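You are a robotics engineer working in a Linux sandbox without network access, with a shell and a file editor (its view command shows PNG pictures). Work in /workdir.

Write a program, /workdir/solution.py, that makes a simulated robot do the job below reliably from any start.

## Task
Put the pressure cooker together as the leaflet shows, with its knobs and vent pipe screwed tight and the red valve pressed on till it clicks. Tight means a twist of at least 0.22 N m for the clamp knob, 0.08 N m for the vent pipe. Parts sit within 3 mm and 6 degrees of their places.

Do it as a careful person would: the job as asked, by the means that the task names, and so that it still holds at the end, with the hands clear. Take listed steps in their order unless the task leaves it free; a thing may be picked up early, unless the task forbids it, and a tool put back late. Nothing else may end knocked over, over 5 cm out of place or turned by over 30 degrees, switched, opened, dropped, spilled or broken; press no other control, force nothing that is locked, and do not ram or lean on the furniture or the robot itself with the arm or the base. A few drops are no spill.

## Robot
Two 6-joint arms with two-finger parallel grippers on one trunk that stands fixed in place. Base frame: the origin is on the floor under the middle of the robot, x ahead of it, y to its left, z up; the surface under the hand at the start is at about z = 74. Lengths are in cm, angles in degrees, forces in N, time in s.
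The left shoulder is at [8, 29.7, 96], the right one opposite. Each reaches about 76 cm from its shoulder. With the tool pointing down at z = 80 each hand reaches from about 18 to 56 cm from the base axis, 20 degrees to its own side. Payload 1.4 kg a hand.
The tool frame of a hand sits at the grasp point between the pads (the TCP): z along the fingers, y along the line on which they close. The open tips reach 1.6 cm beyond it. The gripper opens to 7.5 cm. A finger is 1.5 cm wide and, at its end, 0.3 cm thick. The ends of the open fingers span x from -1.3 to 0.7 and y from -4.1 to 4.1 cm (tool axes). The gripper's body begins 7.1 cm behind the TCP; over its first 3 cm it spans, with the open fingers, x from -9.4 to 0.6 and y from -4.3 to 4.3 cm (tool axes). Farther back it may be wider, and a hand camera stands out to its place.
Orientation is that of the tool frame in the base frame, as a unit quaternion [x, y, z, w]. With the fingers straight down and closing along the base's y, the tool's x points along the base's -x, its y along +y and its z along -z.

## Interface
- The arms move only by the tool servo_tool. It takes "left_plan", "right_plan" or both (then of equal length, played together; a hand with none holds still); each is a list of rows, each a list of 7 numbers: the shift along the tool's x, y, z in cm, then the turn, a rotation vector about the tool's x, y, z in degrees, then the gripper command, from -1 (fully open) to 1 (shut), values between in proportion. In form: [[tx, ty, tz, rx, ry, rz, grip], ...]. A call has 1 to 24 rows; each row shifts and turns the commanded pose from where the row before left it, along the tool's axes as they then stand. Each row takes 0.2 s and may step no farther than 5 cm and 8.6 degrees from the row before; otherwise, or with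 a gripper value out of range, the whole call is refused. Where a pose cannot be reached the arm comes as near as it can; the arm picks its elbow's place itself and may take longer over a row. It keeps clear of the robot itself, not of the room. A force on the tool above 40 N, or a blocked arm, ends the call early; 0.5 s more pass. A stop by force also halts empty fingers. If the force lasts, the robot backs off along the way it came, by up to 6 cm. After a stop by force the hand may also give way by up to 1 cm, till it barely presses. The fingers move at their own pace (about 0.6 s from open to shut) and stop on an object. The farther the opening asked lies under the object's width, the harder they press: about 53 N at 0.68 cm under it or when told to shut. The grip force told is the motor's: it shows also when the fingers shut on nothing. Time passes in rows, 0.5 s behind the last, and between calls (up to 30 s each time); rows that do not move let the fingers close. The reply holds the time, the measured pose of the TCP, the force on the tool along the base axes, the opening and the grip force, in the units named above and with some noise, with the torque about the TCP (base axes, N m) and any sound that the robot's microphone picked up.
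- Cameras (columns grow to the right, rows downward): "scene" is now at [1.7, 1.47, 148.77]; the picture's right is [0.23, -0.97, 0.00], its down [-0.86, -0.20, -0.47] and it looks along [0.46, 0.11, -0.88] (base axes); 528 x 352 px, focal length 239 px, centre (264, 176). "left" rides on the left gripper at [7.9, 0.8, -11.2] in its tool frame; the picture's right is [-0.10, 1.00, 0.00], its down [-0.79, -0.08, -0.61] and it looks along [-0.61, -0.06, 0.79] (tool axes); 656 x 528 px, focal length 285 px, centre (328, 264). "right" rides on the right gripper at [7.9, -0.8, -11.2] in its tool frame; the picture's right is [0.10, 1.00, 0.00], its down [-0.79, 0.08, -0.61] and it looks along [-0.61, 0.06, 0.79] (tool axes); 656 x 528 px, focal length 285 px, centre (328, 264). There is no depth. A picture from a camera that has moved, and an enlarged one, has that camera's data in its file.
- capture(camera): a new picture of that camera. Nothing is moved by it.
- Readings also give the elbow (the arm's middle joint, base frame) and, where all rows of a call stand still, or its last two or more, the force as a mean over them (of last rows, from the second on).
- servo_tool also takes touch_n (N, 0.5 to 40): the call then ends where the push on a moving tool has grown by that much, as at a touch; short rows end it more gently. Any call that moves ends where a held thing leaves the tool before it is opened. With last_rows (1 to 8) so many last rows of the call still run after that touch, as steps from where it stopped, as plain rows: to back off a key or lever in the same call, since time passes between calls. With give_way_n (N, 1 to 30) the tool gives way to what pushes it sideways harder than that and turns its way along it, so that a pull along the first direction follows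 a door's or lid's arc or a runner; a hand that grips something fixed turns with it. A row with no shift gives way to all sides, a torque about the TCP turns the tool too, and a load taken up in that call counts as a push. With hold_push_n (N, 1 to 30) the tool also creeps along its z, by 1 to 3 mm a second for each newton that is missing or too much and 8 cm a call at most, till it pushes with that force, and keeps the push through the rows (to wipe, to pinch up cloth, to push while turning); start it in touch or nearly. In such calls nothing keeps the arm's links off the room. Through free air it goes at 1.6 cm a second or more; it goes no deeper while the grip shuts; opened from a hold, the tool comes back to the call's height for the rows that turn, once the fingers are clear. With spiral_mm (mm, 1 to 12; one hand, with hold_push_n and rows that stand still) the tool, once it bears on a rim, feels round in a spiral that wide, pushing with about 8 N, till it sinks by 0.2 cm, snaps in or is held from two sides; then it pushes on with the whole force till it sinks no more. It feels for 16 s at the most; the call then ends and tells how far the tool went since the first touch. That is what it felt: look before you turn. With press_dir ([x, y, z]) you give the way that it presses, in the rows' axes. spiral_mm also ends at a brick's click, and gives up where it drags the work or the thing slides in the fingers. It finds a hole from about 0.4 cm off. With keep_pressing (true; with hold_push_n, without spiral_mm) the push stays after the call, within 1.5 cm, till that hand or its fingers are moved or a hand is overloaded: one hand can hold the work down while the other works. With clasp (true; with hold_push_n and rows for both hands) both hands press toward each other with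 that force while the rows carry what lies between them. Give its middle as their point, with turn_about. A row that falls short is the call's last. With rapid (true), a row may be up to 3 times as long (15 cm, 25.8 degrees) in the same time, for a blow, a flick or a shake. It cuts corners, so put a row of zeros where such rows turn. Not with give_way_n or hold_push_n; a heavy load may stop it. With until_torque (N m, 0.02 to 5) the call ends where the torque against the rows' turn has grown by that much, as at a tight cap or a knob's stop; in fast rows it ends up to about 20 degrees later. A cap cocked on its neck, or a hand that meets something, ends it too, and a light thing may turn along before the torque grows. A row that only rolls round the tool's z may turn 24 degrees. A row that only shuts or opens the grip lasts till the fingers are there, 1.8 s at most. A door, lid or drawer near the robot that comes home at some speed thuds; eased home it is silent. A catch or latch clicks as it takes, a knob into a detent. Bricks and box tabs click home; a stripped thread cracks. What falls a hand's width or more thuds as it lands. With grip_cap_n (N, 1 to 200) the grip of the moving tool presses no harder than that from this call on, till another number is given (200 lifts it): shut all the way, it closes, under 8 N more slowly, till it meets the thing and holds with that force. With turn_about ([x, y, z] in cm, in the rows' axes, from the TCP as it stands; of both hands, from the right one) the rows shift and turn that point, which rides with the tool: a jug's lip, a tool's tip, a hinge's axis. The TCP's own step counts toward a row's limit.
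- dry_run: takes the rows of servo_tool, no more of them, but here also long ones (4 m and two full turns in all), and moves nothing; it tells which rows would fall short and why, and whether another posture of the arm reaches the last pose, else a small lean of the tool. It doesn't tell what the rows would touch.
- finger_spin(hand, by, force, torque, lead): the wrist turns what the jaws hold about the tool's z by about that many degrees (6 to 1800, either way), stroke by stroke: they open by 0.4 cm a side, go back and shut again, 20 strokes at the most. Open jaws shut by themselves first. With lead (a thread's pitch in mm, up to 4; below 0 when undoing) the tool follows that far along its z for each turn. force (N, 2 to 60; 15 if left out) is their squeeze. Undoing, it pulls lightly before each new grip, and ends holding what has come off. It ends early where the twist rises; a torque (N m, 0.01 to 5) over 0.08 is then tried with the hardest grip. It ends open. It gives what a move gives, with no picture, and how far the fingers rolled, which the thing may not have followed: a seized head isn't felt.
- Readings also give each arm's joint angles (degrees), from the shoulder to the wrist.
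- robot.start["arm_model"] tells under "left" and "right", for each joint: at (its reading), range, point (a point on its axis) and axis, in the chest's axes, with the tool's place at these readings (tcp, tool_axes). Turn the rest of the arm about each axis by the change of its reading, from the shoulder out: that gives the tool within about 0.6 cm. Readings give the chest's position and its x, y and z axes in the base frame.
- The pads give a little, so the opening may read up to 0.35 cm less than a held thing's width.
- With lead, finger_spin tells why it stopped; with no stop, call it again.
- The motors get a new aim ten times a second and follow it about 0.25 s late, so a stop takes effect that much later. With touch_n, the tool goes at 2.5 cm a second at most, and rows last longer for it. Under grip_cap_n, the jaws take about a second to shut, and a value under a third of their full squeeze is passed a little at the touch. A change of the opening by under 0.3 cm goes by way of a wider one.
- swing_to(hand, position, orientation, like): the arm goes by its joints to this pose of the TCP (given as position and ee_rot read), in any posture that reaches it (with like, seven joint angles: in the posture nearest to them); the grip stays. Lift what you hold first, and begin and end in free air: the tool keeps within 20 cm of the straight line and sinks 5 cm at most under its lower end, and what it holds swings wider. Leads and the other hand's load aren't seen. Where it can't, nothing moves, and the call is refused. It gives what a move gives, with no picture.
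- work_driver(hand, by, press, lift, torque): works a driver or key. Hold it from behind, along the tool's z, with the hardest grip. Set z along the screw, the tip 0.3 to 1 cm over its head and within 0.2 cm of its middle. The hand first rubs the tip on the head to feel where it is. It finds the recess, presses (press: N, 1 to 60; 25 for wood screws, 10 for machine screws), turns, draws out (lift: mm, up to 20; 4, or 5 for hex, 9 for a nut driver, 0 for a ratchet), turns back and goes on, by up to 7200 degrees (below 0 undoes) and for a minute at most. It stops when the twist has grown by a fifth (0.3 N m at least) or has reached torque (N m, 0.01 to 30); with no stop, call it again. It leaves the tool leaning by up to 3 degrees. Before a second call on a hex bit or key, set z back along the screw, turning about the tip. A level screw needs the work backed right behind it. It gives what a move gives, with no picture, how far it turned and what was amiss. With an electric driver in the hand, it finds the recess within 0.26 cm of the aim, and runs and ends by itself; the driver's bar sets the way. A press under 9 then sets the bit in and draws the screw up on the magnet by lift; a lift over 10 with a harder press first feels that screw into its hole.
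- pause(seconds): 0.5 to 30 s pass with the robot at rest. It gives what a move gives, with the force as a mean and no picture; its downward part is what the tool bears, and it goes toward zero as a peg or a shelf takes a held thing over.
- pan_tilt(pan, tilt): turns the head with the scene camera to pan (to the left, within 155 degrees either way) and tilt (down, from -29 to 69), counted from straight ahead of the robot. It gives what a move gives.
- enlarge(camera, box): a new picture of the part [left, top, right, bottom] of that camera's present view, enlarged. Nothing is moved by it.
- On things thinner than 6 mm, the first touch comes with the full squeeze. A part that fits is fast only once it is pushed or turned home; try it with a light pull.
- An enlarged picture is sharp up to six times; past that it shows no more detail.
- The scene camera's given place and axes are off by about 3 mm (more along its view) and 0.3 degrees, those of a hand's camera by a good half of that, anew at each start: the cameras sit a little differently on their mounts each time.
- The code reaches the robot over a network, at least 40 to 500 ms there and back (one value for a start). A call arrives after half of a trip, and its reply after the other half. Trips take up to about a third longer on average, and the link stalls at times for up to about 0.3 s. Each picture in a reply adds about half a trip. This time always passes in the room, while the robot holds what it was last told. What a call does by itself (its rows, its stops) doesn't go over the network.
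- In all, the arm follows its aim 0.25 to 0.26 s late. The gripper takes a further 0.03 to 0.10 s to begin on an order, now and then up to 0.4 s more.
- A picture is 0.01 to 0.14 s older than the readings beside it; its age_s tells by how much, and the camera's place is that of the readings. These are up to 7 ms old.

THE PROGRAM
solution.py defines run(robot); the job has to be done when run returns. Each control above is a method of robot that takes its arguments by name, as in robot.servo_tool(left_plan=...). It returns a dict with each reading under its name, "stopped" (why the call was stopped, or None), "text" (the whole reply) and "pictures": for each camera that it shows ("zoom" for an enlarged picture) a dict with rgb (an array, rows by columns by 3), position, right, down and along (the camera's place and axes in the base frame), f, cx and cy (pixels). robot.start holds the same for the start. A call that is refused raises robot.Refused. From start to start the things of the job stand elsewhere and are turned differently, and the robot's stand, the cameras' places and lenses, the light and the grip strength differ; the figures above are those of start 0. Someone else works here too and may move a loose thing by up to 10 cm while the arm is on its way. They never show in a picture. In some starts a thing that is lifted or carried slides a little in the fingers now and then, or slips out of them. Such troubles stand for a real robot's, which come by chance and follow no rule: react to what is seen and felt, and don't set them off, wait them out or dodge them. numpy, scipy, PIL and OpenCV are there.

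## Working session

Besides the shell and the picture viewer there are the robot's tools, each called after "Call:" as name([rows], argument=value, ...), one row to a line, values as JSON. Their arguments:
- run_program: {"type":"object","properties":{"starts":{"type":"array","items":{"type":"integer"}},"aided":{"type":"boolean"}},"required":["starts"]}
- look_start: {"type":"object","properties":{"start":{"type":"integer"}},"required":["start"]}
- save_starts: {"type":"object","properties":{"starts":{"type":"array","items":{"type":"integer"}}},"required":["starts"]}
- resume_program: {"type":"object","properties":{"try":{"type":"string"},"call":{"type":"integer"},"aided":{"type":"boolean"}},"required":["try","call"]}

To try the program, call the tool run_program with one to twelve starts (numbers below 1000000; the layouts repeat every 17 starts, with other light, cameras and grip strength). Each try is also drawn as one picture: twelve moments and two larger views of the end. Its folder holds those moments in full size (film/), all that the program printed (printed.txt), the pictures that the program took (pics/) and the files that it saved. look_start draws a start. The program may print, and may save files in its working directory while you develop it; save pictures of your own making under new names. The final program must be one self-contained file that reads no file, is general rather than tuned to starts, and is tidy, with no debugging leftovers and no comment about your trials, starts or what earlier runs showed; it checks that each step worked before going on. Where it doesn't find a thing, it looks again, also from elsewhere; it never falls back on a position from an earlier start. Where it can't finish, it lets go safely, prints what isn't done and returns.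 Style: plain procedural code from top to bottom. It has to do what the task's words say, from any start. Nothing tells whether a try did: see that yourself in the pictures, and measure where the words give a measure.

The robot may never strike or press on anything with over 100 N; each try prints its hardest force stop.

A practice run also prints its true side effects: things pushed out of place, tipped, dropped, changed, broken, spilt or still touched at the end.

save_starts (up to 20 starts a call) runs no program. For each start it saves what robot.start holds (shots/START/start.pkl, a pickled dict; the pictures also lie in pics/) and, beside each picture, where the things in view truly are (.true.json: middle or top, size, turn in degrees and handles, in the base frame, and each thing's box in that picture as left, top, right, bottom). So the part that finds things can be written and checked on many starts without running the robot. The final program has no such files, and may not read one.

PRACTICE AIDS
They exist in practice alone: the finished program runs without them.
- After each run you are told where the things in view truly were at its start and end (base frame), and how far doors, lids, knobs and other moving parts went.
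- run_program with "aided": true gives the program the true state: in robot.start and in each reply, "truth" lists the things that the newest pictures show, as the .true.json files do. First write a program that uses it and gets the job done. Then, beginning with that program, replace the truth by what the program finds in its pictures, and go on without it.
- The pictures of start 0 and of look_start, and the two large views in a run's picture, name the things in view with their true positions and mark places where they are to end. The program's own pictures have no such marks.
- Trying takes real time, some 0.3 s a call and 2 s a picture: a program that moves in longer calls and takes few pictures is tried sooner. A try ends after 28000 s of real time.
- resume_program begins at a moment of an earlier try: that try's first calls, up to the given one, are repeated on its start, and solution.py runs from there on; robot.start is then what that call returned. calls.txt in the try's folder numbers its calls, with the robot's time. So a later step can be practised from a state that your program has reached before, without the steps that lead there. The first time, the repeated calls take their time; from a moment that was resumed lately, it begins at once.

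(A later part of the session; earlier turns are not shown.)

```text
truly, at the start (base frame, cm): pressure cooker pot middle [55.0, 1.6, 81.5], turned -90.0 degrees; steamer basket middle [44.0, -20.4, 79.1], turned -90.0 degrees; sealing ring middle [60.5, -32.4, 76.4], turned -90.0 degrees; pressure cooker lid middle [59.5, 30.1, 77.9], turned -90.0 degrees; pressure weight middle [44.8, 18.2, 76.6], turned -157.0 degrees; clamp knob middle [38.3, 41.8, 76.5], turned -111.0 degrees; clamp knob middle [34.8, 27.9, 75.5], turned -4.0 degrees; vent pipe middle [33.7, 36.1, 76.0], turned -108.0 degrees; safety valve middle [38.1, 34.4, 76.1], turned -152.0 degrees; draining board middle [53.0, -0.4, 75.0], turned -90.0 degrees
truly, at the end (base frame, cm): pressure cooker pot middle [49.3, 9.1, 81.5], turned -101.0 degrees; sealing ring middle [49.2, 9.1, 85.1], turned -109.0 degrees; pressure cooker lid middle [49.4, 9.1, 87.6], turned -101.0 degrees; pressure weight middle [53.6, 8.2, 91.1], turned -167.0 degrees; clamp knob middle [47.3, -1.1, 87.3], turned 73.0 degrees; clamp knob middle [51.2, 19.4, 87.3], turned -108.0 degrees; vent pipe middle [53.7, 8.2, 89.3], turned -147.0 degrees; safety valve middle [45.0, 9.9, 88.4], turned -171.0 degrees; serving tray middle [2.1, 82.1, 75.0], turned 0.0 degrees
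.0
[721 1247s] look OK 2 hand [-0.   -0.01  0.04] [-0.18 -0.03 -0.11] board:0.87/75 pot:0.81/85 lid:0.81/112 vent:0.84/8 valve:0.58/12(0.12) weight:0.75/356 pot (48.78, 9.46, -11.3)
[724 1250s] look OK 2 hand [-0.02 -0.01 -0.01] [0.01 0.07 0.01] board:0.87/69 pot:0.80/50 lid:0.66/50 vent:0.58/8 weight:0.78/360 pot (48.78, 9.46, -11.3)
[727 1254s] look OK 2 hand [0.02 0.   0.  ] [ 0.02  0.05 -0.08] board:0.84/86 weight:0.81/83 pot
[727 1254s]   TRUTH weight [44.4, 28.5, 76.6] yaw -143.0 tilt 0 | mine [43.98 28.78 76.63] -75.0 0.8
[729 1257s] picked weight gap 2.67
[731 1257s] look OK 2 hand [ 0.02  0.09 -0.03] [-0.12  0.16  0.26] board:0.86/79 pot:0.82/64 lid:0.66/48 vent:0.63/8 weight:0.80/245(0.10) pot (48.78, 9.46, -11.3)
[731 1257s] hold [-0.44  0.14  2.32] lean 29.7
[731 1257s] travel [52.83  8.68 95.16] via 97 lack 0.0
[735 1261s] look OK 2 hand [-0.16 -0.06 -0.03] [ 0.03  0.07 -0.08] board:0.83/273 pot:0.80/183 lid:0.74/750 knob:0.84/34(0.12) knob:0.84/128(0.13) vent:0.81/221 valve:0.81/61(0.12) weight:0.83/226(0.19) pot (48.77, 9.39, -10.8)
[735 1261s] line_up weight 2.22 miss [-0.63 -0.02  1.4 ] [-0.56  0.08  0.  ]
[742 1267s] look OK 2 hand [ 0.    0.09 -0.01] [-0.08  0.06  0.09] board:0.84/225 pot:0.81/189 lid:0.71/790 knob:0.80/48 knob:0.84/138 vent:0.81/194 valve:0.80/73 weight:0.83/221 pot (48.77, 9.39, -10.8)
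[742 1267s] line_up weight 2.22 miss [ 0.01  0.08 -0.29] [-0.3   0.29  0.01]
[743 1271s] lowered weight [0.08 0.13 0.33] [ 1.   1.  -1.6]
[748 1274s] look OK 2 hand [0.02 0.12 0.07] [-0.1  -0.07  0.  ] board:0.85/260 pot:0.80/191 lid:0.73/843 knob:0.80/21 knob:0.83/131 vent:0.77/100 valve:0.82/45 weight:0.78/354 pot (48.78, 9.39, -10.7)
[748 1274s] mounted weight True [ 0.05 -0.04  0.7 ] True
[748 1274s]   TRUTH pot [49.3, 9.1, 81.5] yaw -101.0 tilt 0 | mine [48.78  9.39 81.56] -100.7 0.0
[748 1274s]   TRUTH weight [53.6, 8.2, 91.1] yaw -167.0 tilt 0 | mine [53.2   8.44 91.06] -99.1 0.6
[748 1274s] DONE weight put on
The cooker is assembled.
[748 1274s] travel [ 11.99  54.98 101.  ] via 0 lack 0.0
FINAL [('pot', [49.3, 9.1, 81.5], -101.0, 0), ('ring', [49.2, 9.1, 85.1], -109.0, 0), ('lid', [49.4, 9.1, 87.6], -101.0, 0), ('weight', [53.6, 8.2, 91.1], -167.0, 0), ('knob', [47.3, -1.1, 87.3], 73.0, 0), ('knob', [51.2, 19.4, 87.3], -108.0, 0), ('pipe', [53.7, 8.2, 89.3], -147.0, 0), ('valve', [45.0, 9.9, 88.4], -171.0, 0)] real 2939 cpu 181 {'servo_tool': (493, 2238.3), 'pan_tilt': (1, 1.9), 'capture': (135, 245.8), 'enlarge': (121, 184.3)}

start 177: the program ran to its end; ended at 1681 s after 1107 calls; force stops 0; side effects: none; picture: runs/030_start177/film.png
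truly, at the start (base frame, cm): pressure cooker pot middle [62.1, -5.5, 81.5], turned -90.0 degrees; steamer basket middle [47.7, -27.5, 79.1], turned -137.0 degrees; sealing ring middle [67.6, -39.5, 76.4], turned -90.0 degrees; pressure cooker lid middle [66.6, 23.0, 77.9], turned -90.0 degrees; pressure weight middle [41.1, -18.2, 75.4], turned -125.0 degrees; clamp knob middle [46.6, 16.8, 76.5], turned -85.0 degrees; clamp knob middle [53.1, 37.7, 75.5], turned -142.0 degrees; vent pipe middle [50.4, 10.3, 77.2], turned -159.0 degrees; safety valve middle [43.6, 34.7, 76.1], turned 90.0 degrees; draining board middle [60.1, -7.5, 75.0], turned -90.0 degrees
truly, at the end (base frame, cm): pressure cooker pot middle [55.8, 3.9, 81.5], turned -161.0 degrees; sealing ring middle [55.8, 3.9, 85.1], turned -97.0 degrees; pressure cooker lid middle [55.8, 3.8, 87.6], turned -161.0 degrees; pressure weight middle [57.2, -0.4, 91.1], turned -63.0 degrees; clamp knob middle [65.6, 7.3, 87.3], turned 128.0 degrees; clamp knob middle [45.9, 0.6, 87.3], turned -94.0 degrees; vent pipe middle [57.3, -0.4, 89.3], turned -97.0 degrees; safety valve middle [54.4, 8.0, 88.1], turned 48.0 degrees; serving tray middle [9.2, 75.0, 75.0], turned 0.0 degrees
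0.05] [ 0.02  0.23 -0.08] board:0.79/247 pot:0.79/191 lid:0.72/782 knob:0.84/214 knob:0.84/143(0.10) vent:0.81/199(0.12) valve:0.72/157 weight:0.82/218(0.52) pot (55.36, 3.66, -71.2)
[1074 1639s] line_up weight 2.22 miss [-0.96  0.86  0.45] [-0.11 -1.14  0.02]
[1081 1646s] look OK 2 hand [-0.1   0.1  -0.04] [-0.02  0.1   0.12] board:0.79/245 pot:0.79/211 lid:0.73/862 knob:0.85/217 knob:0.84/131 vent:0.79/243 valve:0.72/137 weight:0.81/226(0.15) pot (55.37, 3.65, -71.2)
[1081 1646s] line_up weight 2.22 miss [ 0.06  0.11 -0.14] [ 0.37  1.12 -0.02]
[1088 1652s] look OK 2 hand [ 0.06 -0.16 -0.08] [-0.07  0.18 -0.1 ] board:0.81/236 pot:0.78/224 lid:0.73/871 knob:0.85/203 knob:0.84/133 vent:0.80/229 valve:0.73/138 weight:0.80/221(0.20) pot (55.36, 3.66, -71.2)
[1088 1652s] line_up weight 2.22 miss [ 0.03 -0.2  -0.21] [-0.16  0.16 -0.  ]
[1094 1660s] look OK 2 hand [ 0.   -0.11  0.02] [0.   0.05 0.04] board:0.79/242 pot:0.79/213 lid:0.74/851 knob:0.85/205 knob:0.84/130 vent:0.80/244 valve:0.73/139 weight:0.80/223(0.10) pot (55.36, 3.65, -71.2)
[1094 1660s] line_up weight 2.22 miss [ 0.11 -0.08  0.03] [ 0.11 -0.33  0.01]
[1098 1664s] look OK 2 hand [ 0.04 -0.08 -0.04] [-0.05  0.14 -0.01] board:0.79/240 pot:0.79/218 lid:0.74/857 knob:0.84/202 knob:0.84/132 vent:0.80/233 valve:0.72/139 weight:0.81/221 pot (55.35, 3.66, -71.2)
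[1098 1664s] line_up weight 2.22 miss [ 0.02 -0.12 -0.15] [-0.04 -0.09  0.  ]
[1099 1669s] lowered weight [ 0.04 -0.05  0.54] [1.7 0.9 1.1]
[1104 1671s] look OK 2 hand [ 0.07 -0.18  0.11] [ 0.07 -0.14 -0.07] board:0.84/283 pot:0.78/177 lid:0.75/732 knob:0.84/192 knob:0.84/97 vent:0.77/141 valve:0.78/129 weight:0.77/323 pot (55.36, 3.65, -71.2)
[1104 1671s] mounted weight True [ 0.05 -0.06  1.08] True
[1104 1671s]   TRUTH pot [55.8, 3.9, 81.5] yaw -161.0 tilt 0 | mine [55.35  3.64 81.53] -161.2 0.2
[1104 1671s]   TRUTH weight [57.2, -0.4, 91.1] yaw -63.0 tilt 0 | mine [56.85 -0.64 91.02] -27.9 0.6
[1104 1671s] DONE weight put on
The cooker is assembled.
[1104 1671s] travel [ 12.02 -54.99 101.01] via 0 lack 0.0
FINAL [('pot', [55.8, 3.9, 81.5], -161.0, 0), ('ring', [55.8, 3.9, 85.1], -97.0, 0), ('lid', [55.8, 3.8, 87.6], -161.0, 0), ('weight', [57.2, -0.4, 91.1], -63.0, 0), ('knob', [65.6, 7.3, 87.3], 128.0, 0), ('knob', [45.9, 0.6, 87.3], -94.0, 0), ('pipe', [57.3, -0.4, 89.3], -97.0, 0), ('valve', [54.4, 8.0, 88.1], 48.0, 1)] real 3665 cpu 274 {'servo_tool': (751, 2732.5), 'pan_tilt': (1, 1.9), 'capture': (185, 334.3), 'enlarge': (170, 235.5)}

start 178: the program ran to its end; ended at 1140 s after 715 calls; force stops 0; side effects: none; picture: runs/030_start178/film.png
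truly, at the start (base frame, cm): pressure cooker pot middle [55.0, 1.6, 81.5], turned -90.0 degrees; steamer basket middle [44.0, -20.4, 79.1], turned -90.0 degrees; sealing ring middle [60.5, -32.4, 76.4], turned -90.0 degrees; pressure cooker lid middle [63.3, 38.7, 77.9], turned -178.0 degrees; pressure weight middle [40.6, 20.9, 76.6], turned 45.0 degrees; clamp knob middle [38.3, 40.9, 76.5], turned -4.0 degrees; clamp knob middle [49.8, 24.6, 76.5], turned -24.0 degrees; vent pipe middle [34.7, 24.6, 76.0], turned 160.0 degrees; safety valve middle [42.8, 33.2, 76.1], turned -147.0 degrees; draining board middle [53.0, -0.4, 75.0], turned -90.0 degrees
truly, at the end (base frame, cm): pressure cooker pot middle [45.7, 4.6, 81.5], turned -102.0 degrees; pressure cooker lid middle [45.7, 4.7, 87.6], turned -102.0 degrees; pressure weight middle [50.0, 3.8, 91.1], turned 27.0 degrees; clamp knob middle [43.6, -5.6, 87.3], turned -165.0 degrees; clamp knob middle [47.9, 14.7, 87.3], turned -111.0 degrees; vent pipe middle [50.0, 3.8, 89.3], turned 143.0 degrees; safety valve middle [41.4, 5.6, 88.2], turned -167.0 degrees; serving tray middle [2.1, 82.1, 75.0], turned 0.0 degrees
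 hand [-0.07  0.01  0.03] [-0.13  0.17 -0.04] board:0.86/135 pot:0.81/118 lid:0.72/107 knob:0.69/35 valve:0.83/5(0.10) weight:0.80/331(0.14) pot (46.07, 4.3, -12.7)
[688 1113s] look OK 2 hand [-0.05  0.    0.03] [ 0.07  0.09 -0.07] board:0.82/132 pot:0.80/58 knob:0.78/8 weight:0.81/335(0.11) pot (46.07, 4.3, -12.7)
[690 1115s] look OK 2 hand [-0.01  0.    0.02] [0.03 0.06 0.35] board:0.85/125 pot:0.81/30 knob:0.46/3 weight:0.80/83(0.12) pot (46.07, 4.3, -12.7)
[691 1116s]   TRUTH weight [40.6, 20.9, 76.6] yaw 45.0 tilt 0 | mine [41.05 20.62 76.64] -90.0 1.2
[693 1118s] picked weight gap 2.7
[695 1118s] look OK 2 hand [-0.04 -0.01 -0.05] [ 0.01  0.02 -0.11] board:0.84/139 pot:0.80/63 knob:0.78/9 weight:0.82/236 pot (46.07, 4.3, -12.7)
[695 1118s] hold [-0.44  0.14  2.29] lean 29.4
[695 1118s] travel [49.99  3.63 95.11] via 94 lack 0.0
[699 1122s] look OK 2 hand [-0.08 -0.08  0.08] [-0.03  0.04  0.05] board:0.86/364 pot:0.79/189 lid:0.74/752 knob:0.85/8(0.11) knob:0.85/130(0.12) vent:0.80/239 valve:0.78/56(0.13) weight:0.85/221(0.14) pot (46.06, 4.2, -12.4)
[699 1122s] line_up weight 2.22 miss [-0.05 -0.29  0.97] [-0.57 -0.38 -0.  ]
[706 1127s] look OK 2 hand [-0.1  -0.1  -0.07] [ 0.06  0.12 -0.05] board:0.86/347 pot:0.79/187 lid:0.75/801 knob:0.84/23 knob:0.84/133 vent:0.81/197 valve:0.75/86 weight:0.84/223(0.16) pot (46.06, 4.2, -12.4)
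[706 1127s] line_up weight 2.22 miss [-0.02  0.05 -0.23] [0.23 0.26 0.01]
[707 1130s] lowered weight [ 0.07 -0.06  0.18] [-0.3  0.6  1.8]
[712 1132s] look OK 2 hand [-0.06 -0.1   0.08] [-0.19 -0.03 -0.07] board:0.85/365 pot:0.79/189 lid:0.77/853 knob:0.86/126 vent:0.74/112 valve:0.81/47 weight:0.80/355 pot (46.07, 4.21, -12.4)
[712 1132s] mounted weight True [ 0.03 -0.05  0.66] True
[712 1132s]   TRUTH pot [45.7, 4.6, 81.5] yaw -102.0 tilt 0 | mine [46.07  4.21 81.54] -102.4 0.0
[712 1132s]   TRUTH weight [50.0, 3.8, 91.1] yaw 27.0 tilt 0 | mine [50.4   3.4  91.04] -108.1 0.4
[712 1132s] DONE weight put on
The cooker is assembled.
[712 1132s] travel [ 12.    55.   100.99] via 0 lack 0.0
FINAL [('pot', [45.7, 4.6, 81.5], -102.0, 0), ('ring', [45.9, 4.6, 85.1], -59.0, 0), ('lid', [45.7, 4.7, 87.6], -102.0, 0), ('weight', [50.0, 3.8, 91.1], 27.0, 0), ('knob', [43.6, -5.6, 87.3], -165.0, 0), ('knob', [47.9, 14.7, 87.3], -111.0, 0), ('pipe', [50.0, 3.8, 89.3], 143.0, 0), ('valve', [41.4, 5.6, 88.2], -167.0, 0)] real 2657 cpu 198 {'servo_tool': (453, 1962.9), 'pan_tilt': (1, 1.9), 'capture': (137, 222.0), 'enlarge': (124, 159.5)}

start 180: the program ran to its end; ended at 1325 s after 683 calls; force stops 0; side effects: none; picture: runs/030_start180/film.png
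truly, at the start (base frame, cm): pressure cooker pot middle [55.0, 1.6, 81.5], turned -90.0 degrees; steamer basket middle [44.0, -20.4, 79.1], turned -90.0 degrees; sealing ring middle [60.5, -32.4, 76.4], turned -90.0 degrees; pressure cooker lid middle [59.5, 30.1, 77.9], turned -90.0 degrees; pressure weight middle [33.3, 33.0, 75.4], turned -92.0 degrees; clamp knob middle [46.6, 45.0, 75.6], turned 74.0 degrees; clamp knob middle [40.8, 21.7, 76.5], turned 73.0 degrees; vent pipe middle [34.4, 23.0, 76.0], turned -50.0 degrees; safety valve middle [33.9, -10.8, 75.0], turned -8.0 degrees; draining board middle [53.0, -0.4, 75.0], turned -90.0 degrees
truly, at the end (base frame, cm): pressure cooker pot middle [46.5, 4.3, 81.5], turned -102.0 degrees; sealing ring middle [46.6, 4.4, 85.1], turned -79.0 degrees; pressure cooker lid middle [46.5, 4.3, 87.6], turned -102.0 degrees; pressure weight middle [50.8, 3.5, 91.1], turned -24.0 degrees; clamp knob middle [48.6, 14.5, 87.3], turned -109.0 degrees; clamp knob middle [44.4, -5.9, 87.3], turned -68.0 degrees; vent pipe middle [50.9, 3.5, 89.3], turned -62.0 degrees; safety valve middle [42.2, 5.2, 88.2], turned 6.0 degrees; serving tray middle [2.1, 82.1, 75.0], turned 0.0 degrees
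/60 vent:0.68/9 weight:0.80/348 pot (46.13, 4.78, -12.1)
[655 1287s] look OK 2 hand [-0.06  0.01 -0.03] [-0.13 -0.01  0.21] board:0.84/121 weight:0.78/83 pot
[655 1287s]   TRUTH weight [40.4, 27.0, 76.6] yaw 5.0 tilt 0 | mine [40.21 27.2  76.65] -139.2 0.8
[657 1290s] picked weight gap 2.69
[659 1290s] look OK 2 hand [0.05 0.02 0.02] [0.06 0.03 0.06] board:0.85/147 pot:0.83/60 lid:0.74/60 vent:0.63/7 weight:0.83/247 pot (46.13, 4.78, -12.1)
[659 1290s] hold [-0.39 -0.39  2.27] lean 29.8
[659 1290s] travel [50.2   3.91 95.05] via 94 lack 0.0
[663 1296s] look OK 2 hand [-0.08 -0.04  0.02] [-0.1  -0.07 -0.04] board:0.86/367 pot:0.80/189(0.26) lid:0.75/757(0.26) knob:0.86/6(0.21) knob:0.85/126(0.35) vent:0.82/235(0.22) valve:0.78/64(0.30) weight:0.85/218 pot (46.25, 4.55, -11.5)
[663 1296s] line_up weight 2.22 miss [-0.24  0.    1.14] [-0.09 -0.56 -0.01]
[670 1303s] look OK 2 hand [-0.01 -0.03 -0.07] [ 0.11  0.   -0.03] board:0.86/341 pot:0.80/188 lid:0.74/830 knob:0.85/20 knob:0.84/133 vent:0.84/192 valve:0.71/97 weight:0.83/221 pot (46.25, 4.54, -11.5)
[670 1303s] line_up weight 2.22 miss [-0.11  0.05 -0.4 ] [ 0.4   0.21 -0.  ]
[674 1307s] look OK 2 hand [-0.   -0.01  0.02] [-0.02 -0.08 -0.03] board:0.86/350 pot:0.81/190 lid:0.74/783 knob:0.86/12 knob:0.85/132 vent:0.83/212 valve:0.73/78 weight:0.84/221 pot (46.25, 4.54, -11.5)
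[674 1307s] line_up weight 2.22 miss [ 0.1  -0.06  0.01] [-0.06 -0.07 -0.  ]
[675 1312s] lowered weight [0.02 0.02 0.16] [ 1.8 -1.4  0.4]
[680 1315s] look OK 2 hand [-0.02 -0.02  0.02] [-0.13 -0.18 -0.08] board:0.85/366 pot:0.81/189 lid:0.76/864 knob:0.86/3 knob:0.85/126 vent:0.80/112 valve:0.78/44 weight:0.80/355 pot (46.25, 4.55, -11.5)
[680 1315s] mounted weight True [ 0.03 -0.04  0.34] True
[680 1315s]   TRUTH pot [46.5, 4.3, 81.5] yaw -102.0 tilt 0 | mine [46.26  4.51 81.55] -101.5 0.4
[680 1315s]   TRUTH weight [50.8, 3.5, 91.1] yaw -24.0 tilt 0 | mine [50.63  3.64 91.02] -169.3 0.3
[680 1315s] DONE weight put on
The cooker is assembled.
[680 1315s] travel [ 11.98  54.97 100.99] via 0 lack 0.0
FINAL [('pot', [46.5, 4.3, 81.5], -102.0, 0), ('ring', [46.6, 4.4, 85.1], -79.0, 0), ('lid', [46.5, 4.3, 87.6], -102.0, 0), ('weight', [50.8, 3.5, 91.1], -24.0, 0), ('knob', [48.6, 14.5, 87.3], -109.0, 0), ('knob', [44.4, -5.9, 87.3], -68.0, 0), ('pipe', [50.9, 3.5, 89.3], -62.0, 0), ('valve', [42.2, 5.2, 88.2], 6.0, 0)] real 2768 cpu 159 {'servo_tool': (435, 2054.2), 'pan_tilt': (1, 2.1), 'capture': (127, 248.6), 'enlarge': (120, 230.7)}

start 181: the program ran to its end; ended at 1298 s after 854 calls; force stops 0; side effects: none; picture: runs/030_start181/film.png
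truly, at the start (base frame, cm): pressure cooker pot middle [48.0, 8.6, 81.5], turned -90.0 degrees; steamer basket middle [37.0, -13.4, 79.1], turned -90.0 degrees; sealing ring middle [53.5, -25.4, 76.4], turned -90.0 degrees; pressure cooker lid middle [52.5, 37.1, 77.9], turned -90.0 degrees; pressure weight middle [29.3, 25.7, 76.6], turned -44.0 degrees; clamp knob middle [34.0, 57.7, 75.3], turned 145.0 degrees; clamp knob middle [40.4, 53.7, 75.3], turned -130.0 degrees; vent pipe middle [27.5, 14.4, 76.0], turned -44.0 degrees; safety valve middle [27.7, 45.4, 75.0], turned 166.0 degrees; draining board middle [46.0, 6.6, 75.0], turned -90.0 degrees
truly, at the end (base frame, cm): pressure cooker pot middle [48.9, 9.9, 81.5], turned -100.0 degrees; sealing ring middle [48.8, 9.8, 85.1], turned -115.0 degrees; pressure cooker lid middle [48.9, 9.9, 87.6], turned -100.0 degrees; pressure weight middle [53.1, 9.2, 91.1], turned -18.0 degrees; clamp knob middle [47.1, -0.4, 87.3], turned -169.0 degrees; clamp knob middle [50.7, 20.1, 87.3], turned 101.0 degrees; vent pipe middle [53.2, 9.1, 89.3], turned -137.0 degrees; safety valve middle [44.6, 10.7, 88.3], turned 160.0 degrees
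33 weight:0.81/330(0.12) pot (48.85, 10.19, -9.7)
[823 1269s] look OK 2 hand [ 0.07 -0.    0.06] [-0.02 -0.02 -0.03] board:0.84/150 weight:0.82/336 pot
[826 1272s] look OK 2 hand [ 0.03  0.01 -0.  ] [-0.04  0.06  0.06] board:0.68/79 weight:0.85/78 pot
[826 1272s]   TRUTH weight [29.3, 25.7, 76.6] yaw -44.0 tilt 0 | mine [29.49 25.89 76.59] -90.0 0.2
[828 1275s] picked weight gap 2.71
[830 1275s] look OK 2 hand [ 0.02  0.   -0.01] [0.02 0.03 0.14] board:0.86/155 weight:0.85/240 pot
[830 1275s] hold [-0.38  0.49  2.37] lean 30.2
[830 1275s] travel [52.71  9.6  95.2 ] via 91 lack 0.0
[834 1278s] look OK 2 hand [-0.11 -0.1   0.02] [ 0.01  0.25 -0.15] board:0.83/123 pot:0.81/184 lid:0.75/761 knob:0.86/30 knob:0.85/133 vent:0.82/216 valve:0.78/69 weight:0.86/221(0.17) pot (48.91, 10.17, -9.9)
[834 1278s] line_up weight 2.22 miss [ 0.03 -0.61 -0.03] [-0.71 -0.01 -0.  ]
[841 1283s] look OK 2 hand [-0.04  0.02 -0.02] [-0.06  0.17  0.17] board:0.82/115 pot:0.82/185 lid:0.75/795 knob:0.85/48 knob:0.85/133 vent:0.84/193 valve:0.71/93 weight:0.86/219 pot (48.9, 10.16, -9.9)
[841 1283s] line_up weight 2.22 miss [-0.13  0.14 -0.17] [0.26 0.42 0.01]
[846 1286s] look OK 2 hand [0.01 0.06 0.  ] [-0.01  0.06 -0.04] board:0.83/118 pot:0.82/180 lid:0.75/771 knob:0.86/41 knob:0.85/133 vent:0.83/200 valve:0.72/82 weight:0.86/221 pot (48.9, 10.16, -9.9)
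[846 1286s] line_up weight 2.22 miss [-0.03  0.1   0.02] [0.21 0.08 0.  ]
[847 1289s] lowered weight [ 0.03 -0.01  0.41] [0.1 0.3 0.5]
[852 1291s] look OK 2 hand [0.01 0.02 0.07] [-0.01  0.02  0.08] board:0.83/138 pot:0.81/186 lid:0.75/840 knob:0.86/5 knob:0.84/127 vent:0.77/100 valve:0.79/45 weight:0.80/352 pot (48.9, 10.16, -9.9)
[852 1291s] mounted weight True [ 0.05 -0.02  0.54] True
[852 1291s]   TRUTH pot [48.9, 9.9, 81.5] yaw -100.0 tilt 0 | mine [48.91 10.11 81.55] -99.9 0.4
[852 1291s]   TRUTH weight [53.1, 9.2, 91.1] yaw -18.0 tilt 0 | mine [53.23  9.38 91.09] -63.5 0.2
[852 1291s] DONE weight put on
The cooker is assembled.
[852 1291s] travel [ 12.01  55.   101.02] via 0 lack 0.0
FINAL [('pot', [48.9, 9.9, 81.5], -100.0, 0), ('ring', [48.8, 9.8, 85.1], -115.0, 0), ('lid', [48.9, 9.9, 87.6], -100.0, 0), ('weight', [53.1, 9.2, 91.1], -18.0, 0), ('knob', [47.1, -0.4, 87.3], -169.0, 0), ('knob', [50.7, 20.1, 87.3], 101.0, 0), ('pipe', [53.2, 9.1, 89.3], -137.0, 0), ('valve', [44.6, 10.7, 88.3], 160.0, 1)] real 2878 cpu 213 {'servo_tool': (550, 2158.0), 'pan_tilt': (1, 1.7), 'capture': (154, 239.8), 'enlarge': (149, 181.2)}

start 182: the program ran to its end; ended at 1297 s after 828 calls; force stops 0; side effects: none; picture: runs/030_start182/film.png
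truly, at the start (base frame, cm): pressure cooker pot middle [56.1, 8.4, 81.5], turned -90.0 degrees; steamer basket middle [45.0, -13.6, 79.1], turned -90.0 degrees; sealing ring middle [61.4, -25.7, 76.4], turned -90.0 degrees; pressure cooker lid middle [59.0, 48.3, 77.9], turned -47.0 degrees; pressure weight middle [33.8, 32.4, 75.4], turned -92.0 degrees; clamp knob middle [45.8, 34.4, 76.5], turned -63.0 degrees; clamp knob middle [47.9, 40.1, 76.5], turned -148.0 degrees; vent pipe middle [34.1, 42.2, 75.1], turned 77.0 degrees; safety valve middle [41.7, 18.0, 76.1], turned -90.0 degrees; draining board middle [54.1, 6.4, 75.0], turned -90.0 degrees
truly, at the end (base frame, cm): pressure cooker pot middle [47.7, 9.9, 81.5], turned -101.0 degrees; sealing ring middle [47.8, 9.8, 85.1], turned -88.0 degrees; pressure cooker lid middle [47.8, 9.8, 87.6], turned -101.0 degrees; pressure weight middle [52.0, 8.9, 91.1], turned -27.0 degrees; clamp knob middle [49.6, 20.1, 87.3], turned 174.0 degrees; clamp knob middle [45.8, -0.4, 87.3], turned 28.0 degrees; vent pipe middle [52.1, 9.0, 89.3], turned -130.0 degrees; safety valve middle [43.4, 10.6, 88.2], turned -124.0 degrees
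ok OK 2 hand [ 0.   -0.   -0.03] [-0.01  0.07  0.04] board:0.85/132 pot:0.82/49 lid:0.86/58 vent:0.83/24 weight:0.82/246 pot (48.03, 10.0, -11.0)
[798 1265s] hold [-0.1   0.48  2.37] lean 25.0
[798 1265s] travel [52.07  9.02 95.18] via 97 lack 0.0
[802 1270s] look OK 2 hand [-0.1  -0.07 -0.14] [ 0.02  0.21 -0.13] board:0.85/314 pot:0.81/181(0.20) lid:0.76/795(0.20) knob:0.84/50(0.16) knob:0.85/123(0.24) vent:0.82/221(0.19) valve:0.78/71(0.21) weight:0.83/223(0.20) pot (48.14, 9.83, -10.7)
[802 1270s] line_up weight 2.22 miss [-0.24  0.43  1.32] [-0.18 -0.24 -0.  ]
[807 1273s] look OK 2 hand [0.09 0.14 0.09] [-0.02 -0.11  0.24] board:0.86/290 pot:0.81/187 lid:0.76/805 knob:0.84/49 knob:0.86/132 vent:0.83/196 valve:0.77/79 weight:0.81/217(0.20) pot (48.13, 9.82, -10.6)
[807 1273s] line_up weight 2.22 miss [ 0.07  0.13 -0.  ] [-0.24 -0.14 -0.  ]
[814 1278s] look OK 2 hand [ 0.    0.01 -0.08] [0.11 0.13 0.05] board:0.86/283 pot:0.81/191 lid:0.76/827 knob:0.82/60 knob:0.85/133 vent:0.83/182 valve:0.79/88 weight:0.81/222 pot (48.13, 9.83, -10.6)
[814 1278s] line_up weight 2.22 miss [-0.09  0.06 -0.42] [ 0.5   0.11 -0.  ]
[820 1283s] look OK 2 hand [-0.05 -0.08  0.07] [-0.06 -0.17 -0.09] board:0.86/293 pot:0.81/188 lid:0.76/805 knob:0.84/52 knob:0.85/130 vent:0.82/199 valve:0.77/74 weight:0.82/219(0.12) pot (48.13, 9.83, -10.6)
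[820 1283s] line_up weight 2.22 miss [-0.01 -0.05  0.13] [ 0.35 -0.33 -0.  ]
[821 1287s] lowered weight [ 0.03 -0.05  0.32] [ 1.3 -1.3  2.9]
[826 1289s] look OK 2 hand [-0.03  0.01  0.03] [ 0.02 -0.05 -0.  ] board:0.86/354 pot:0.81/189 lid:0.77/860 knob:0.81/45 knob:0.85/125 vent:0.78/99 valve:0.78/44 weight:0.80/356 pot (48.14, 9.84, -10.6)
[826 1289s] mounted weight True [ 0.05 -0.05  0.08] True
[826 1289s]   TRUTH pot [47.7, 9.9, 81.5] yaw -101.0 tilt 0 | mine [48.13  9.79 81.54] -100.6 0.5
[826 1289s]   TRUTH weight [52.0, 8.9, 91.1] yaw -27.0 tilt 0 | mine [52.51  8.79 91.02] -40.1 0.4
[826 1289s] DONE weight put on
The cooker is assembled.
[826 1289s] travel [ 12.    55.01 101.01] via 0 lack 0.0
FINAL [('pot', [47.7, 9.9, 81.5], -101.0, 0), ('ring', [47.8, 9.8, 85.1], -88.0, 0), ('lid', [47.8, 9.8, 87.6], -101.0, 0), ('weight', [52.0, 8.9, 91.1], -27.0, 0), ('knob', [49.6, 20.1, 87.3], 174.0, 0), ('knob', [45.8, -0.4, 87.3], 28.0, 0), ('pipe', [52.1, 9.0, 89.3], -130.0, 0), ('valve', [43.4, 10.6, 88.2], -124.0, 0)] real 2854 cpu 214 {'servo_tool': (518, 2080.3), 'pan_tilt': (1, 1.9), 'capture': (156, 251.3), 'enlarge': (153, 211.5)}

start 183: the program ran to its end; ended at 1718 s after 897 calls; force stops 0; side effects: none; picture: runs/030_start183/film.png
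truly, at the start (base frame, cm): pressure cooker pot middle [58.6, 5.1, 81.5], turned -90.0 degrees; steamer basket middle [47.6, -16.9, 79.1], turned -90.0 degrees; sealing ring middle [64.1, -28.9, 76.4], turned -90.0 degrees; pressure cooker lid middle [68.3, 34.9, 77.9], turned -40.0 degrees; pressure weight middle [41.1, 28.8, 76.6], turned -62.0 degrees; clamp knob middle [41.4, 18.5, 76.5], turned 129.0 degrees; clamp knob middle [44.3, 43.1, 76.5], turned 149.0 degrees; vent pipe middle [48.6, 46.5, 77.2], turned 136.0 degrees; safety valve middle [38.3, 14.8, 75.0], turned -49.0 degrees; draining board middle [56.6, 3.1, 75.0], turned -90.0 degrees
truly, at the end (base frame, cm): pressure cooker pot middle [49.4, 6.5, 81.5], turned -110.0 degrees; sealing ring middle [49.3, 6.5, 85.1], turned -73.0 degrees; pressure cooker lid middle [49.3, 6.4, 87.6], turned -111.0 degrees; pressure weight middle [53.4, 4.8, 91.1], turned -90.0 degrees; clamp knob middle [53.0, 16.3, 87.3], turned -31.0 degrees; clamp knob middle [45.7, -3.2, 87.3], turned -51.0 degrees; vent pipe middle [53.4, 4.9, 89.3], turned 61.0 degrees; safety valve middle [45.2, 8.0, 88.3], turned -10.0 degrees; serving tray middle [5.6, 85.6, 75.0], turned 0.0 degrees
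48.89, 7.01, -20.1)
[872 1677s] look OK 2 hand [-0.02 -0.02 -0.06] [0.07 0.05 0.07] board:0.84/135 lid:0.76/26 vent:0.82/1 weight:0.84/80 pot
[872 1677s]   TRUTH weight [41.1, 28.8, 76.6] yaw -62.0 tilt 0 | mine [40.66 28.95 76.7 ] -90.0 0.5
[874 1681s] picked weight gap 2.7
[876 1681s] look OK 2 hand [0.01 0.03 0.06] [0.08 0.05 0.07] board:0.84/165 pot:0.70/58 lid:0.65/73 vent:0.74/13 weight:0.81/255 pot (48.89, 7.01, -20.1)
[876 1681s] hold [-0.46  0.02  2.44] lean 30.1
[876 1681s] travel [52.81  5.42 95.27] via 94 lack 0.0
[880 1687s] look OK 2 hand [-0.11  0.01 -0.01] [ 0.05 -0.16 -0.3 ] board:0.86/379 pot:0.79/166(0.19) lid:0.77/730(0.19) knob:0.85/50(0.17) knob:0.85/137(0.21) vent:0.81/232(0.17) valve:0.81/42(0.19) weight:0.84/229(0.15) pot (49.05, 6.91, -20.0)
[880 1687s] line_up weight 2.22 miss [0.5  0.52 0.91] [-0.31 -0.89 -0.  ]
[884 1692s] look OK 2 hand [ 0.07  0.19 -0.03] [0.01 0.03 0.17] board:0.86/344 pot:0.77/181 lid:0.76/778 knob:0.84/68 knob:0.85/140 vent:0.81/193 valve:0.80/61 weight:0.84/225(0.21) pot (49.05, 6.9, -20.1)
[884 1692s] line_up weight 2.22 miss [ 0.02  0.25 -0.09] [-0.18  0.56  0.01]
[888 1697s] look OK 2 hand [ 0.05 -0.04  0.08] [-0.09 -0.11  0.  ] board:0.86/344 pot:0.77/179 lid:0.75/779 knob:0.86/70 knob:0.84/140 vent:0.81/196 valve:0.78/50 weight:0.83/226(0.11) pot (49.04, 6.91, -20.0)
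[888 1697s] line_up weight 2.22 miss [-0.02 -0.1  -0.04] [-0.25  0.69  0.01]
[889 1703s] lowered weight [ 0.13 -0.03  0.31] [-0.4  0.2  5. ]
[894 1707s] look OK 2 hand [-0.02  0.14 -0.  ] [-0.04 -0.08 -0.01] board:0.86/352 pot:0.79/181 lid:0.77/835 knob:0.86/32 knob:0.85/134 vent:0.77/96 valve:0.79/44 weight:0.81/352(0.10) pot (49.05, 6.91, -20.0)
[894 1707s] mounted weight True [ 0.08 -0.07  0.36] True
[894 1707s]   TRUTH pot [49.4, 6.5, 81.5] yaw -110.0 tilt 0 | mine [49.1   6.86 81.55] -110.0 0.7
[894 1707s]   TRUTH weight [53.4, 4.8, 91.1] yaw -90.0 tilt 0 | mine [53.21  5.12 91.04] -117.5 0.4
[894 1707s] DONE weight put on
The cooker is assembled.
[894 1707s] travel [ 12.  55. 101.] via 0 lack 0.0
FINAL [('pot', [49.4, 6.5, 81.5], -110.0, 0), ('ring', [49.3, 6.5, 85.1], -73.0, 0), ('lid', [49.3, 6.4, 87.6], -111.0, 0), ('weight', [53.4, 4.8, 91.1], -90.0, 0), ('knob', [53.0, 16.3, 87.3], -31.0, 0), ('knob', [45.7, -3.2, 87.3], -51.0, 0), ('pipe', [53.4, 4.9, 89.3], 61.0, 0), ('valve', [45.2, 8.0, 88.3], -10.0, 2)] real 3539 cpu 253 {'servo_tool': (558, 2553.5), 'pan_tilt': (1, 2.4), 'capture': (166, 322.0), 'enlarge': (172, 322.7)}

start 184: the program ran to its end; ended at 1348 s after 924 calls; force stops 0; side effects: none; picture: runs/030_start184/film.png
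truly, at the start (base frame, cm): pressure cooker pot middle [62.1, 1.6, 81.5], turned -90.0 degrees; steamer basket middle [47.4, -22.8, 79.1], turned 42.0 degrees; sealing ring middle [67.6, -32.4, 76.4], turned -90.0 degrees; pressure cooker lid middle [66.6, 30.1, 77.9], turned -90.0 degrees; pressure weight middle [43.4, 23.1, 76.6], turned -53.0 degrees; clamp knob middle [43.1, 38.5, 76.5], turned 64.0 degrees; clamp knob middle [49.0, 18.7, 76.5], turned 77.0 degrees; vent pipe middle [52.4, 45.6, 76.0], turned -58.0 degrees; safety valve middle [45.2, 13.6, 76.1], turned 0.0 degrees; draining board middle [60.1, -0.4, 75.0], turned -90.0 degrees
truly, at the end (base frame, cm): pressure cooker pot middle [52.9, 4.6, 81.5], turned -104.0 degrees; sealing ring middle [53.0, 4.6, 85.1], turned -55.0 degrees; pressure cooker lid middle [52.9, 4.6, 87.6], turned -104.0 degrees; pressure weight middle [57.1, 3.5, 91.1], turned -74.0 degrees; clamp knob middle [55.5, 14.7, 87.3], turned -39.0 degrees; clamp knob middle [50.3, -5.5, 87.3], turned -62.0 degrees; vent pipe middle [57.2, 3.5, 89.3], turned -154.0 degrees; safety valve middle [48.7, 5.7, 88.3], turned 8.0 degrees; serving tray middle [9.2, 82.1, 75.0], turned 0.0 degrees
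334 pot (52.92, 4.67, -14.3)
[895 1317s] look OK 2 hand [-0.06  0.08 -0.01] [0.02 0.09 0.11] board:0.84/150 pot:0.77/72 lid:0.53/25 knob:0.71/8 weight:0.83/77 pot (52.92, 4.67, -14.3)
[895 1317s]   TRUTH weight [43.4, 23.1, 76.6] yaw -53.0 tilt 0 | mine [43.45 23.07 76.66] -90.0 0.6
[897 1320s] picked weight gap 2.7
[899 1320s] look OK 2 hand [-0.   -0.05 -0.02] [-0.02  0.12  0.04] board:0.87/187 pot:0.75/118 lid:0.74/43 knob:0.82/18 weight:0.81/250 pot (52.92, 4.67, -14.3)
[899 1320s] hold [-0.62  0.1   2.25] lean 39.5
[899 1320s] travel [56.77  3.72 95.1 ] via 94 lack 0.0
[903 1324s] look OK 2 hand [-0.01 -0.07  0.01] [ 0.1   0.08 -0.04] board:0.85/354 pot:0.80/168 lid:0.75/652 knob:0.85/16 knob:0.85/140(0.14) vent:0.81/223 valve:0.82/41 weight:0.84/220 pot (52.98, 4.61, -13.9)
[903 1324s] line_up weight 2.22 miss [ 0.12 -0.1   1.17] [ 0.22 -0.35 -0.  ]
[910 1330s] look OK 2 hand [-0.07 -0.04 -0.06] [ 0.16  0.03 -0.07] board:0.83/347 pot:0.78/166 lid:0.76/721 knob:0.84/50 knob:0.84/144 vent:0.82/203 valve:0.80/75 weight:0.83/221 pot (52.99, 4.61, -14.0)
[910 1330s] line_up weight 2.22 miss [-0.09  0.07 -0.19] [ 0.43  0.27 -0.  ]
[915 1334s] look OK 2 hand [-0.04 -0.02  0.02] [-0.01  0.01  0.02] board:0.85/347 pot:0.79/166 lid:0.76/703 knob:0.85/40 knob:0.85/142 vent:0.82/221 valve:0.81/68 weight:0.84/219 pot (52.98, 4.6, -14.0)
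[915 1334s] line_up weight 2.22 miss [ 0.01  0.05 -0.02] [-0.04  0.07  0.  ]
[916 1337s] lowered weight [0.1  0.03 0.4 ] [ 0.9 -0.2 -0.2]
[921 1339s] look OK 2 hand [-0.02 -0.05  0.  ] [0.18 0.09 0.08] board:0.86/351 pot:0.79/174 lid:0.74/817 knob:0.86/2 knob:0.85/140 vent:0.81/97 valve:0.82/44 weight:0.82/342 pot (52.99, 4.61, -13.9)
[921 1339s] mounted weight True [ 0.04 -0.01  0.53] True
[921 1339s]   TRUTH pot [52.9, 4.6, 81.5] yaw -104.0 tilt 0 | mine [52.99  4.58 81.56] -103.9 0.3
[921 1339s]   TRUTH weight [57.1, 3.5, 91.1] yaw -74.0 tilt 0 | mine [57.28  3.48 91.1 ] -110.8 0.1
[921 1339s] DONE weight put on
The cooker is assembled.
[921 1339s] travel [ 12.    55.   100.99] via 0 lack 0.0
FINAL [('pot', [52.9, 4.6, 81.5], -104.0, 0), ('ring', [53.0, 4.6, 85.1], -55.0, 0), ('lid', [52.9, 4.6, 87.6], -104.0, 0), ('weight', [57.1, 3.5, 91.1], -74.0, 0), ('knob', [55.5, 14.7, 87.3], -39.0, 0), ('knob', [50.3, -5.5, 87.3], -62.0, 0), ('pipe', [57.2, 3.5, 89.3], -154.0, 0), ('valve', [48.7, 5.7, 88.3], 8.0, 1)] real 3019 cpu 220 {'servo_tool': (601, 2270.1), 'pan_tilt': (1, 1.8), 'capture': (167, 247.1), 'enlarge': (155, 190.7)}

start 186: the program ran to its end; ended at 1170 s after 775 calls; force stops 0; side effects: none; picture: runs/030_start186/film.png
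truly, at the start (base frame, cm): pressure cooker pot middle [62.1, 1.6, 81.5], turned -90.0 degrees; steamer basket middle [47.0, -20.1, 79.1], turned 124.0 degrees; sealing ring middle [67.6, -32.4, 76.4], turned -90.0 degrees; pressure cooker lid middle [66.6, 30.1, 77.9], turned -90.0 degrees; pressure weight middle [44.3, 20.6, 76.6], turned 98.0 degrees; clamp knob middle [45.8, 38.2, 76.5], turned -112.0 degrees; clamp knob middle [49.6, 30.6, 76.5], turned -90.0 degrees; vent pipe middle [41.6, 16.1, 76.0], turned -104.0 degrees; safety valve middle [40.7, 24.2, 75.0], turned 63.0 degrees; draining board middle [60.1, -0.4, 75.0], turned -90.0 degrees
truly, at the end (base frame, cm): pressure cooker pot middle [52.9, 4.8, 81.5], turned -102.0 degrees; sealing ring middle [52.8, 4.8, 85.1], turned -50.0 degrees; pressure cooker lid middle [53.0, 4.8, 87.6], turned -102.0 degrees; pressure weight middle [57.2, 3.8, 91.1], turned 87.0 degrees; clamp knob middle [50.7, -5.4, 87.3], turned 83.0 degrees; clamp knob middle [55.1, 15.0, 87.3], turned -158.0 degrees; vent pipe middle [57.3, 3.9, 89.3], turned -123.0 degrees; safety valve middle [48.6, 5.7, 88.3], turned 51.0 degrees; serving tray middle [9.2, 82.1, 75.0], turned 0.0 degrees
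 gap 2.69
[746 1140s] look OK 2 hand [-0.12 -0.09  0.01] [ 0.18  0.23 -0.09] board:0.85/203 pot:0.70/98 knob:0.86/8 weight:0.81/244(0.15) pot (52.84, 5.14, -12.2)
[746 1140s] hold [-0.58  0.17  2.16] lean 39.3
[746 1140s] travel [56.83  4.3  94.97] via 94 lack 0.0
[750 1144s] look OK 2 hand [-0.05 -0.09  0.  ] [ 0.13 -0.02 -0.04] board:0.85/355 pot:0.81/169(0.12) lid:0.74/660(0.12) knob:0.85/12 knob:0.86/145(0.14) vent:0.78/231(0.12) valve:0.77/42(0.12) weight:0.83/224(0.11) pot (52.93, 5.07, -12.0)
[750 1144s] line_up weight 2.22 miss [0.58 0.2  0.91] [-0.08  0.07  0.  ]
[756 1149s] look OK 2 hand [ 0.    0.04 -0.12] [0.27 0.13 0.12] board:0.82/341 pot:0.79/177 lid:0.75/713 knob:0.86/46 knob:0.85/147 vent:0.82/213 valve:0.81/67 weight:0.83/224(0.14) pot (52.93, 5.06, -12.1)
[756 1149s] line_up weight 2.22 miss [ 0.09  0.1  -0.21] [-0.23  0.47  0.01]
[760 1152s] look OK 2 hand [0.08 0.1  0.02] [-0.06  0.02  0.04] board:0.84/341 pot:0.79/171 lid:0.75/688 knob:0.83/41 knob:0.85/146 vent:0.82/226 valve:0.82/56 weight:0.84/218(0.13) pot (52.93, 5.05, -12.1)
[760 1152s] line_up weight 2.22 miss [0.15 0.09 0.07] [-0.72 -0.44 -0.  ]
[766 1156s] look OK 2 hand [0.02 0.05 0.08] [ 0.02 -0.03  0.  ] board:0.84/343 pot:0.78/180 lid:0.75/699 knob:0.84/41 knob:0.85/145 vent:0.82/220 valve:0.81/60 weight:0.84/219 pot (52.92, 5.05, -12.1)
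[766 1156s] line_up weight 2.22 miss [-0.04  0.    0.09] [-0.32 -0.32 -0.  ]
[767 1159s] lowered weight [ 0.03 -0.05  0.41] [-0.3  0.6 -1. ]
[772 1162s] look OK 2 hand [-0.01 -0.02  0.06] [ 0.15 -0.12  0.15] board:0.86/352 pot:0.79/179 lid:0.73/797 knob:0.86/12 knob:0.86/144 vent:0.78/104 valve:0.78/45 weight:0.82/344 pot (52.92, 5.06, -12.0)
[772 1162s] mounted weight True [ 0.08 -0.07  0.94] True
[772 1162s]   TRUTH pot [52.9, 4.8, 81.5] yaw -102.0 tilt 0 | mine [52.92  5.03 81.61] -102.0 0.3
[772 1162s]   TRUTH weight [57.2, 3.8, 91.1] yaw 87.0 tilt 0 | mine [57.31  4.01 91.09] -100.7 0.3
[772 1162s] DONE weight put on
The cooker is assembled.
[772 1162s] travel [ 11.98  55.01 101.02] via 0 lack 0.0
FINAL [('pot', [52.9, 4.8, 81.5], -102.0, 0), ('ring', [52.8, 4.8, 85.1], -50.0, 0), ('lid', [53.0, 4.8, 87.6], -102.0, 0), ('weight', [57.2, 3.8, 91.1], 87.0, 0), ('knob', [50.7, -5.4, 87.3], 83.0, 0), ('knob', [55.1, 15.0, 87.3], -158.0, 0), ('pipe', [57.3, 3.9, 89.3], -123.0, 0), ('valve', [48.6, 5.7, 88.3], 51.0, 1)] real 2600 cpu 176 {'servo_tool': (511, 1981.9), 'pan_tilt': (1, 1.6), 'capture': (138, 215.6), 'enlarge': (125, 156.1)}
```

```bash
cd /workdir; cp solution.py old/solution_030.py; for d in runs/030_start*; do echo "== $d"; grep -h "Trying again\|Stopped\|look FAIL\|mounted.*False\|left the tool" $d/printed.txt | cut -c1-200; done
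```

```text
== runs/030_start171
[76 132s] look FAIL 12 hand [-0.19  0.08  0.2 ] [ 0.25 -0.02 -0.14] board:0.85/114 basket:0.20/305(0.74) ring:0.74/163(0.37) pot
Trying again: the basket is not where it was.
[126 195s] mounted basket True [ 0.31 -0.07  0.29] False
== runs/030_start172
== runs/030_start173
[93 124s] mounted basket True [ 0.36 -0.11  0.3 ] False
== runs/030_start175
[141 209s] look FAIL 12 hand [ 0.12 -0.19  0.  ] [-0.48  0.06 -0.37] board:0.83/144 pot:0.34/407 basket:0.29/233 ring:0.81/496(0.36) pot (47.88, 5.75, 0.5)
[143 209s] look FAIL 12 hand [ 0.08 -0.2  -0.07] [-0.53 -0.07 -0.49] board:0.84/139 pot:0.41/380(1.88) basket:0.45/245(1.87) ring:0.81/495(0.41) pot (48.52, 7.52, -1.9)
Trying again: the ring or the pot is not where it should be.
== runs/030_start177
[520 843s] look FAIL 12 hand [-0.12  0.01 -0.03] [-0.13  0.01 -0.13] board:0.00/137 pot:0.09/101(0.90) lid:0.21/418(0.90) knob:0.59/76(1.21) knob:0.11/67(0.73) pot (53.64, 3.02, -8.2)
[522 843s] look FAIL 12 hand [-0.03  0.   -0.07] [ 0.39 -0.09 -0.08] board:0.00/194 pot:0.17/292(1.60) lid:0.22/671(1.60) knob:0.52/227(0.49) knob:0.15/65(1.94) pot (54.31, 2.74, -5.4)
Trying again: the knob is not to be seen in its place.
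[563 915s] look FAIL 12 hand [ 0.15 -0.02  0.05] [-0.76 -0.18  0.06] board:0.08/126 pot:0.24/10(0.16) lid:0.11/220(0.16) knob:0.24/71(0.43) vent:0.03/43 pot (53.85, 2.92, -20.2)
[565 915s] look FAIL 12 hand [-0.12 -0.05  0.04] [-0.82  1.91 -1.11] board:0.43/212 pot:0.03/24(0.99) lid:0.14/420(0.98) knob:0.43/215(2.25) vent:0.07/43 pot (54.88, 3.38, -26.1)
Trying again: the knob is not to be seen in its place.
[612 994s] look FAIL 12 hand [-0.53  0.16 -0.37] [0.43 2.23 0.3 ] board:0.83/59 pot:0.00/1(0.51) lid:0.34/286(0.50) knob:0.83/65(0.71) vent:0.85/47 pot (54.96, 3.26, -27.8)
[637 1051s] look FAIL 12 hand [-0.36 -0.1  -0.41] [-0.08  1.65  0.75] board:0.81/54 pot:0.69/1(0.52) lid:0.16/296(0.52) knob:0.53/62(0.51) vent:0.84/49 pot (54.35, 3.72, -28.7)
[654 1086s] look FAIL 12 hand [ 0.02 -0.05 -0.41] [ 0.24 -0.26  0.21] board:0.11/54 pot:0.00/1(0.27) lid:0.16/257(0.27) knob:0.13/70(0.18) vent:0.05/50 pot (54.11, 3.77, -35.2)
[656 1086s] look FAIL 12 hand [-0.24  0.05  0.01] [-0.08 -0.17  1.27] board:0.85/113 lid:0.24/444(1.48) knob:0.49/214(0.52) vent:0.82/50 pot (53.31, 4.67, -40.8)
Trying again: the knob is not to be seen in its place.
[682 1132s] look FAIL 12 hand [0.08 0.26 0.12] [-0.42 -0.22  0.09] board:0.74/40 pot:0.46/142(0.82) lid:0.40/312(0.82) knob:0.13/16(1.10) knob:0.59/78(0.44) vent:0.81/13 pot (53.41, 5.02, -46.4)
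[684 1132s] look FAIL 12 hand [0.24 0.02 0.21] [-0.22  0.19  0.1 ] board:0.77/56 pot:0.58/241(1.43) lid:0.42/434(1.43) knob:0.83/233(0.84) vent:0.86/18 pot (53.93, 4.69, -56.9)
Trying again: the knob is not to be seen in its place.
== runs/030_start178
[88 114s] mounted basket True [ 0.3  -0.09  0.59] False
== runs/030_start180
== runs/030_start181
[38 56s] call 12 [41.8  -6.81 97.63] F [-0.1  0.3 -0.8] T [0.03 0.01 0.  ] gap 0.0 stopped in row 8 (left hand): the held thing left the tool; the commanded p 
Trying again: the left arm was stopped on its way: stopped in row 8 (left hand): the held thing left the tool; the commanded pose is now the measured one.
[729 1160s] call 11 [38.78  2.06 94.13] F [-1.5  1.8 -1.1] T [0.01 0.02 0.06] gap 0.0 stopped in row 9 (left hand): the held thing left the tool; the commanded p ['heard: thud']
Trying again: the left arm was stopped on its way: stopped in row 9 (left hand): the held thing left the tool; the commanded pose is now the measured one.
[751 1190s] call 11 [37.35 -0.76 93.91] F [-2.7  2.1 -0.9] T [-0.01  0.    0.  ] gap 0.0 stopped in row 8 (left hand): the held thing left the tool; the commanded p 
Trying again: the left arm was stopped on its way: stopped in row 8 (left hand): the held thing left the tool; the commanded pose is now the measured one.
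== runs/030_start182
[106 149s] mounted basket True [ 0.27 -0.08  0.12] False
== runs/030_start183
[199 341s] mounted lid True [0.52 0.02 0.61] False
[579 1164s] call 17 [51.91 39.99 94.29] F [1.6 1.3 0. ] T [0.   0.04 0.02] gap 0.0 stopped in row 8 (left hand): the held thing left the tool; the commanded p 
Trying again: the left arm was stopped on its way: stopped in row 8 (left hand): the held thing left the tool; the commanded pose is now the measured one.
[601 1200s] call 17 [56.41 20.24 94.27] F [ 2.1 -0.2  0.5] T [-0.03 -0.04 -0.02] gap 0.0 stopped in row 14 (left hand): the held thing left the tool; the commanded  ['heard: thud']
Trying again: the left arm was stopped on its way: stopped in row 14 (left hand): the held thing left the tool; the commanded pose is now the measured one.
Trying again: the fingers met something by the valve.
== runs/030_start184
[59 86s] look FAIL 12 hand [ 0.05  0.02 -0.01] [ 0.24 -0.19 -0.05] board:0.81/110 basket:0.86/82 lid:0.79/192 valve:0.00/287 weight:0.77/123 pot (62.25, 1.58, -0.2)
Trying again: the valve is not where it was.
[148 208s] mounted basket True [ 0.28 -0.08  0.39] False
== runs/030_start186
[174 242s] look FAIL 12 hand [ 0.12 -0.03  0.05] [-0.36 -0.14 -0.06] board:0.82/127 pot:0.80/103 lid:0.66/86 knob:0.02/304(0.17) knob:0.83/94 vent:0.86/9 weight:0.84/113 pot (52.8, 4.71, -0.4)
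Trying again: the knob is not where it was.
```

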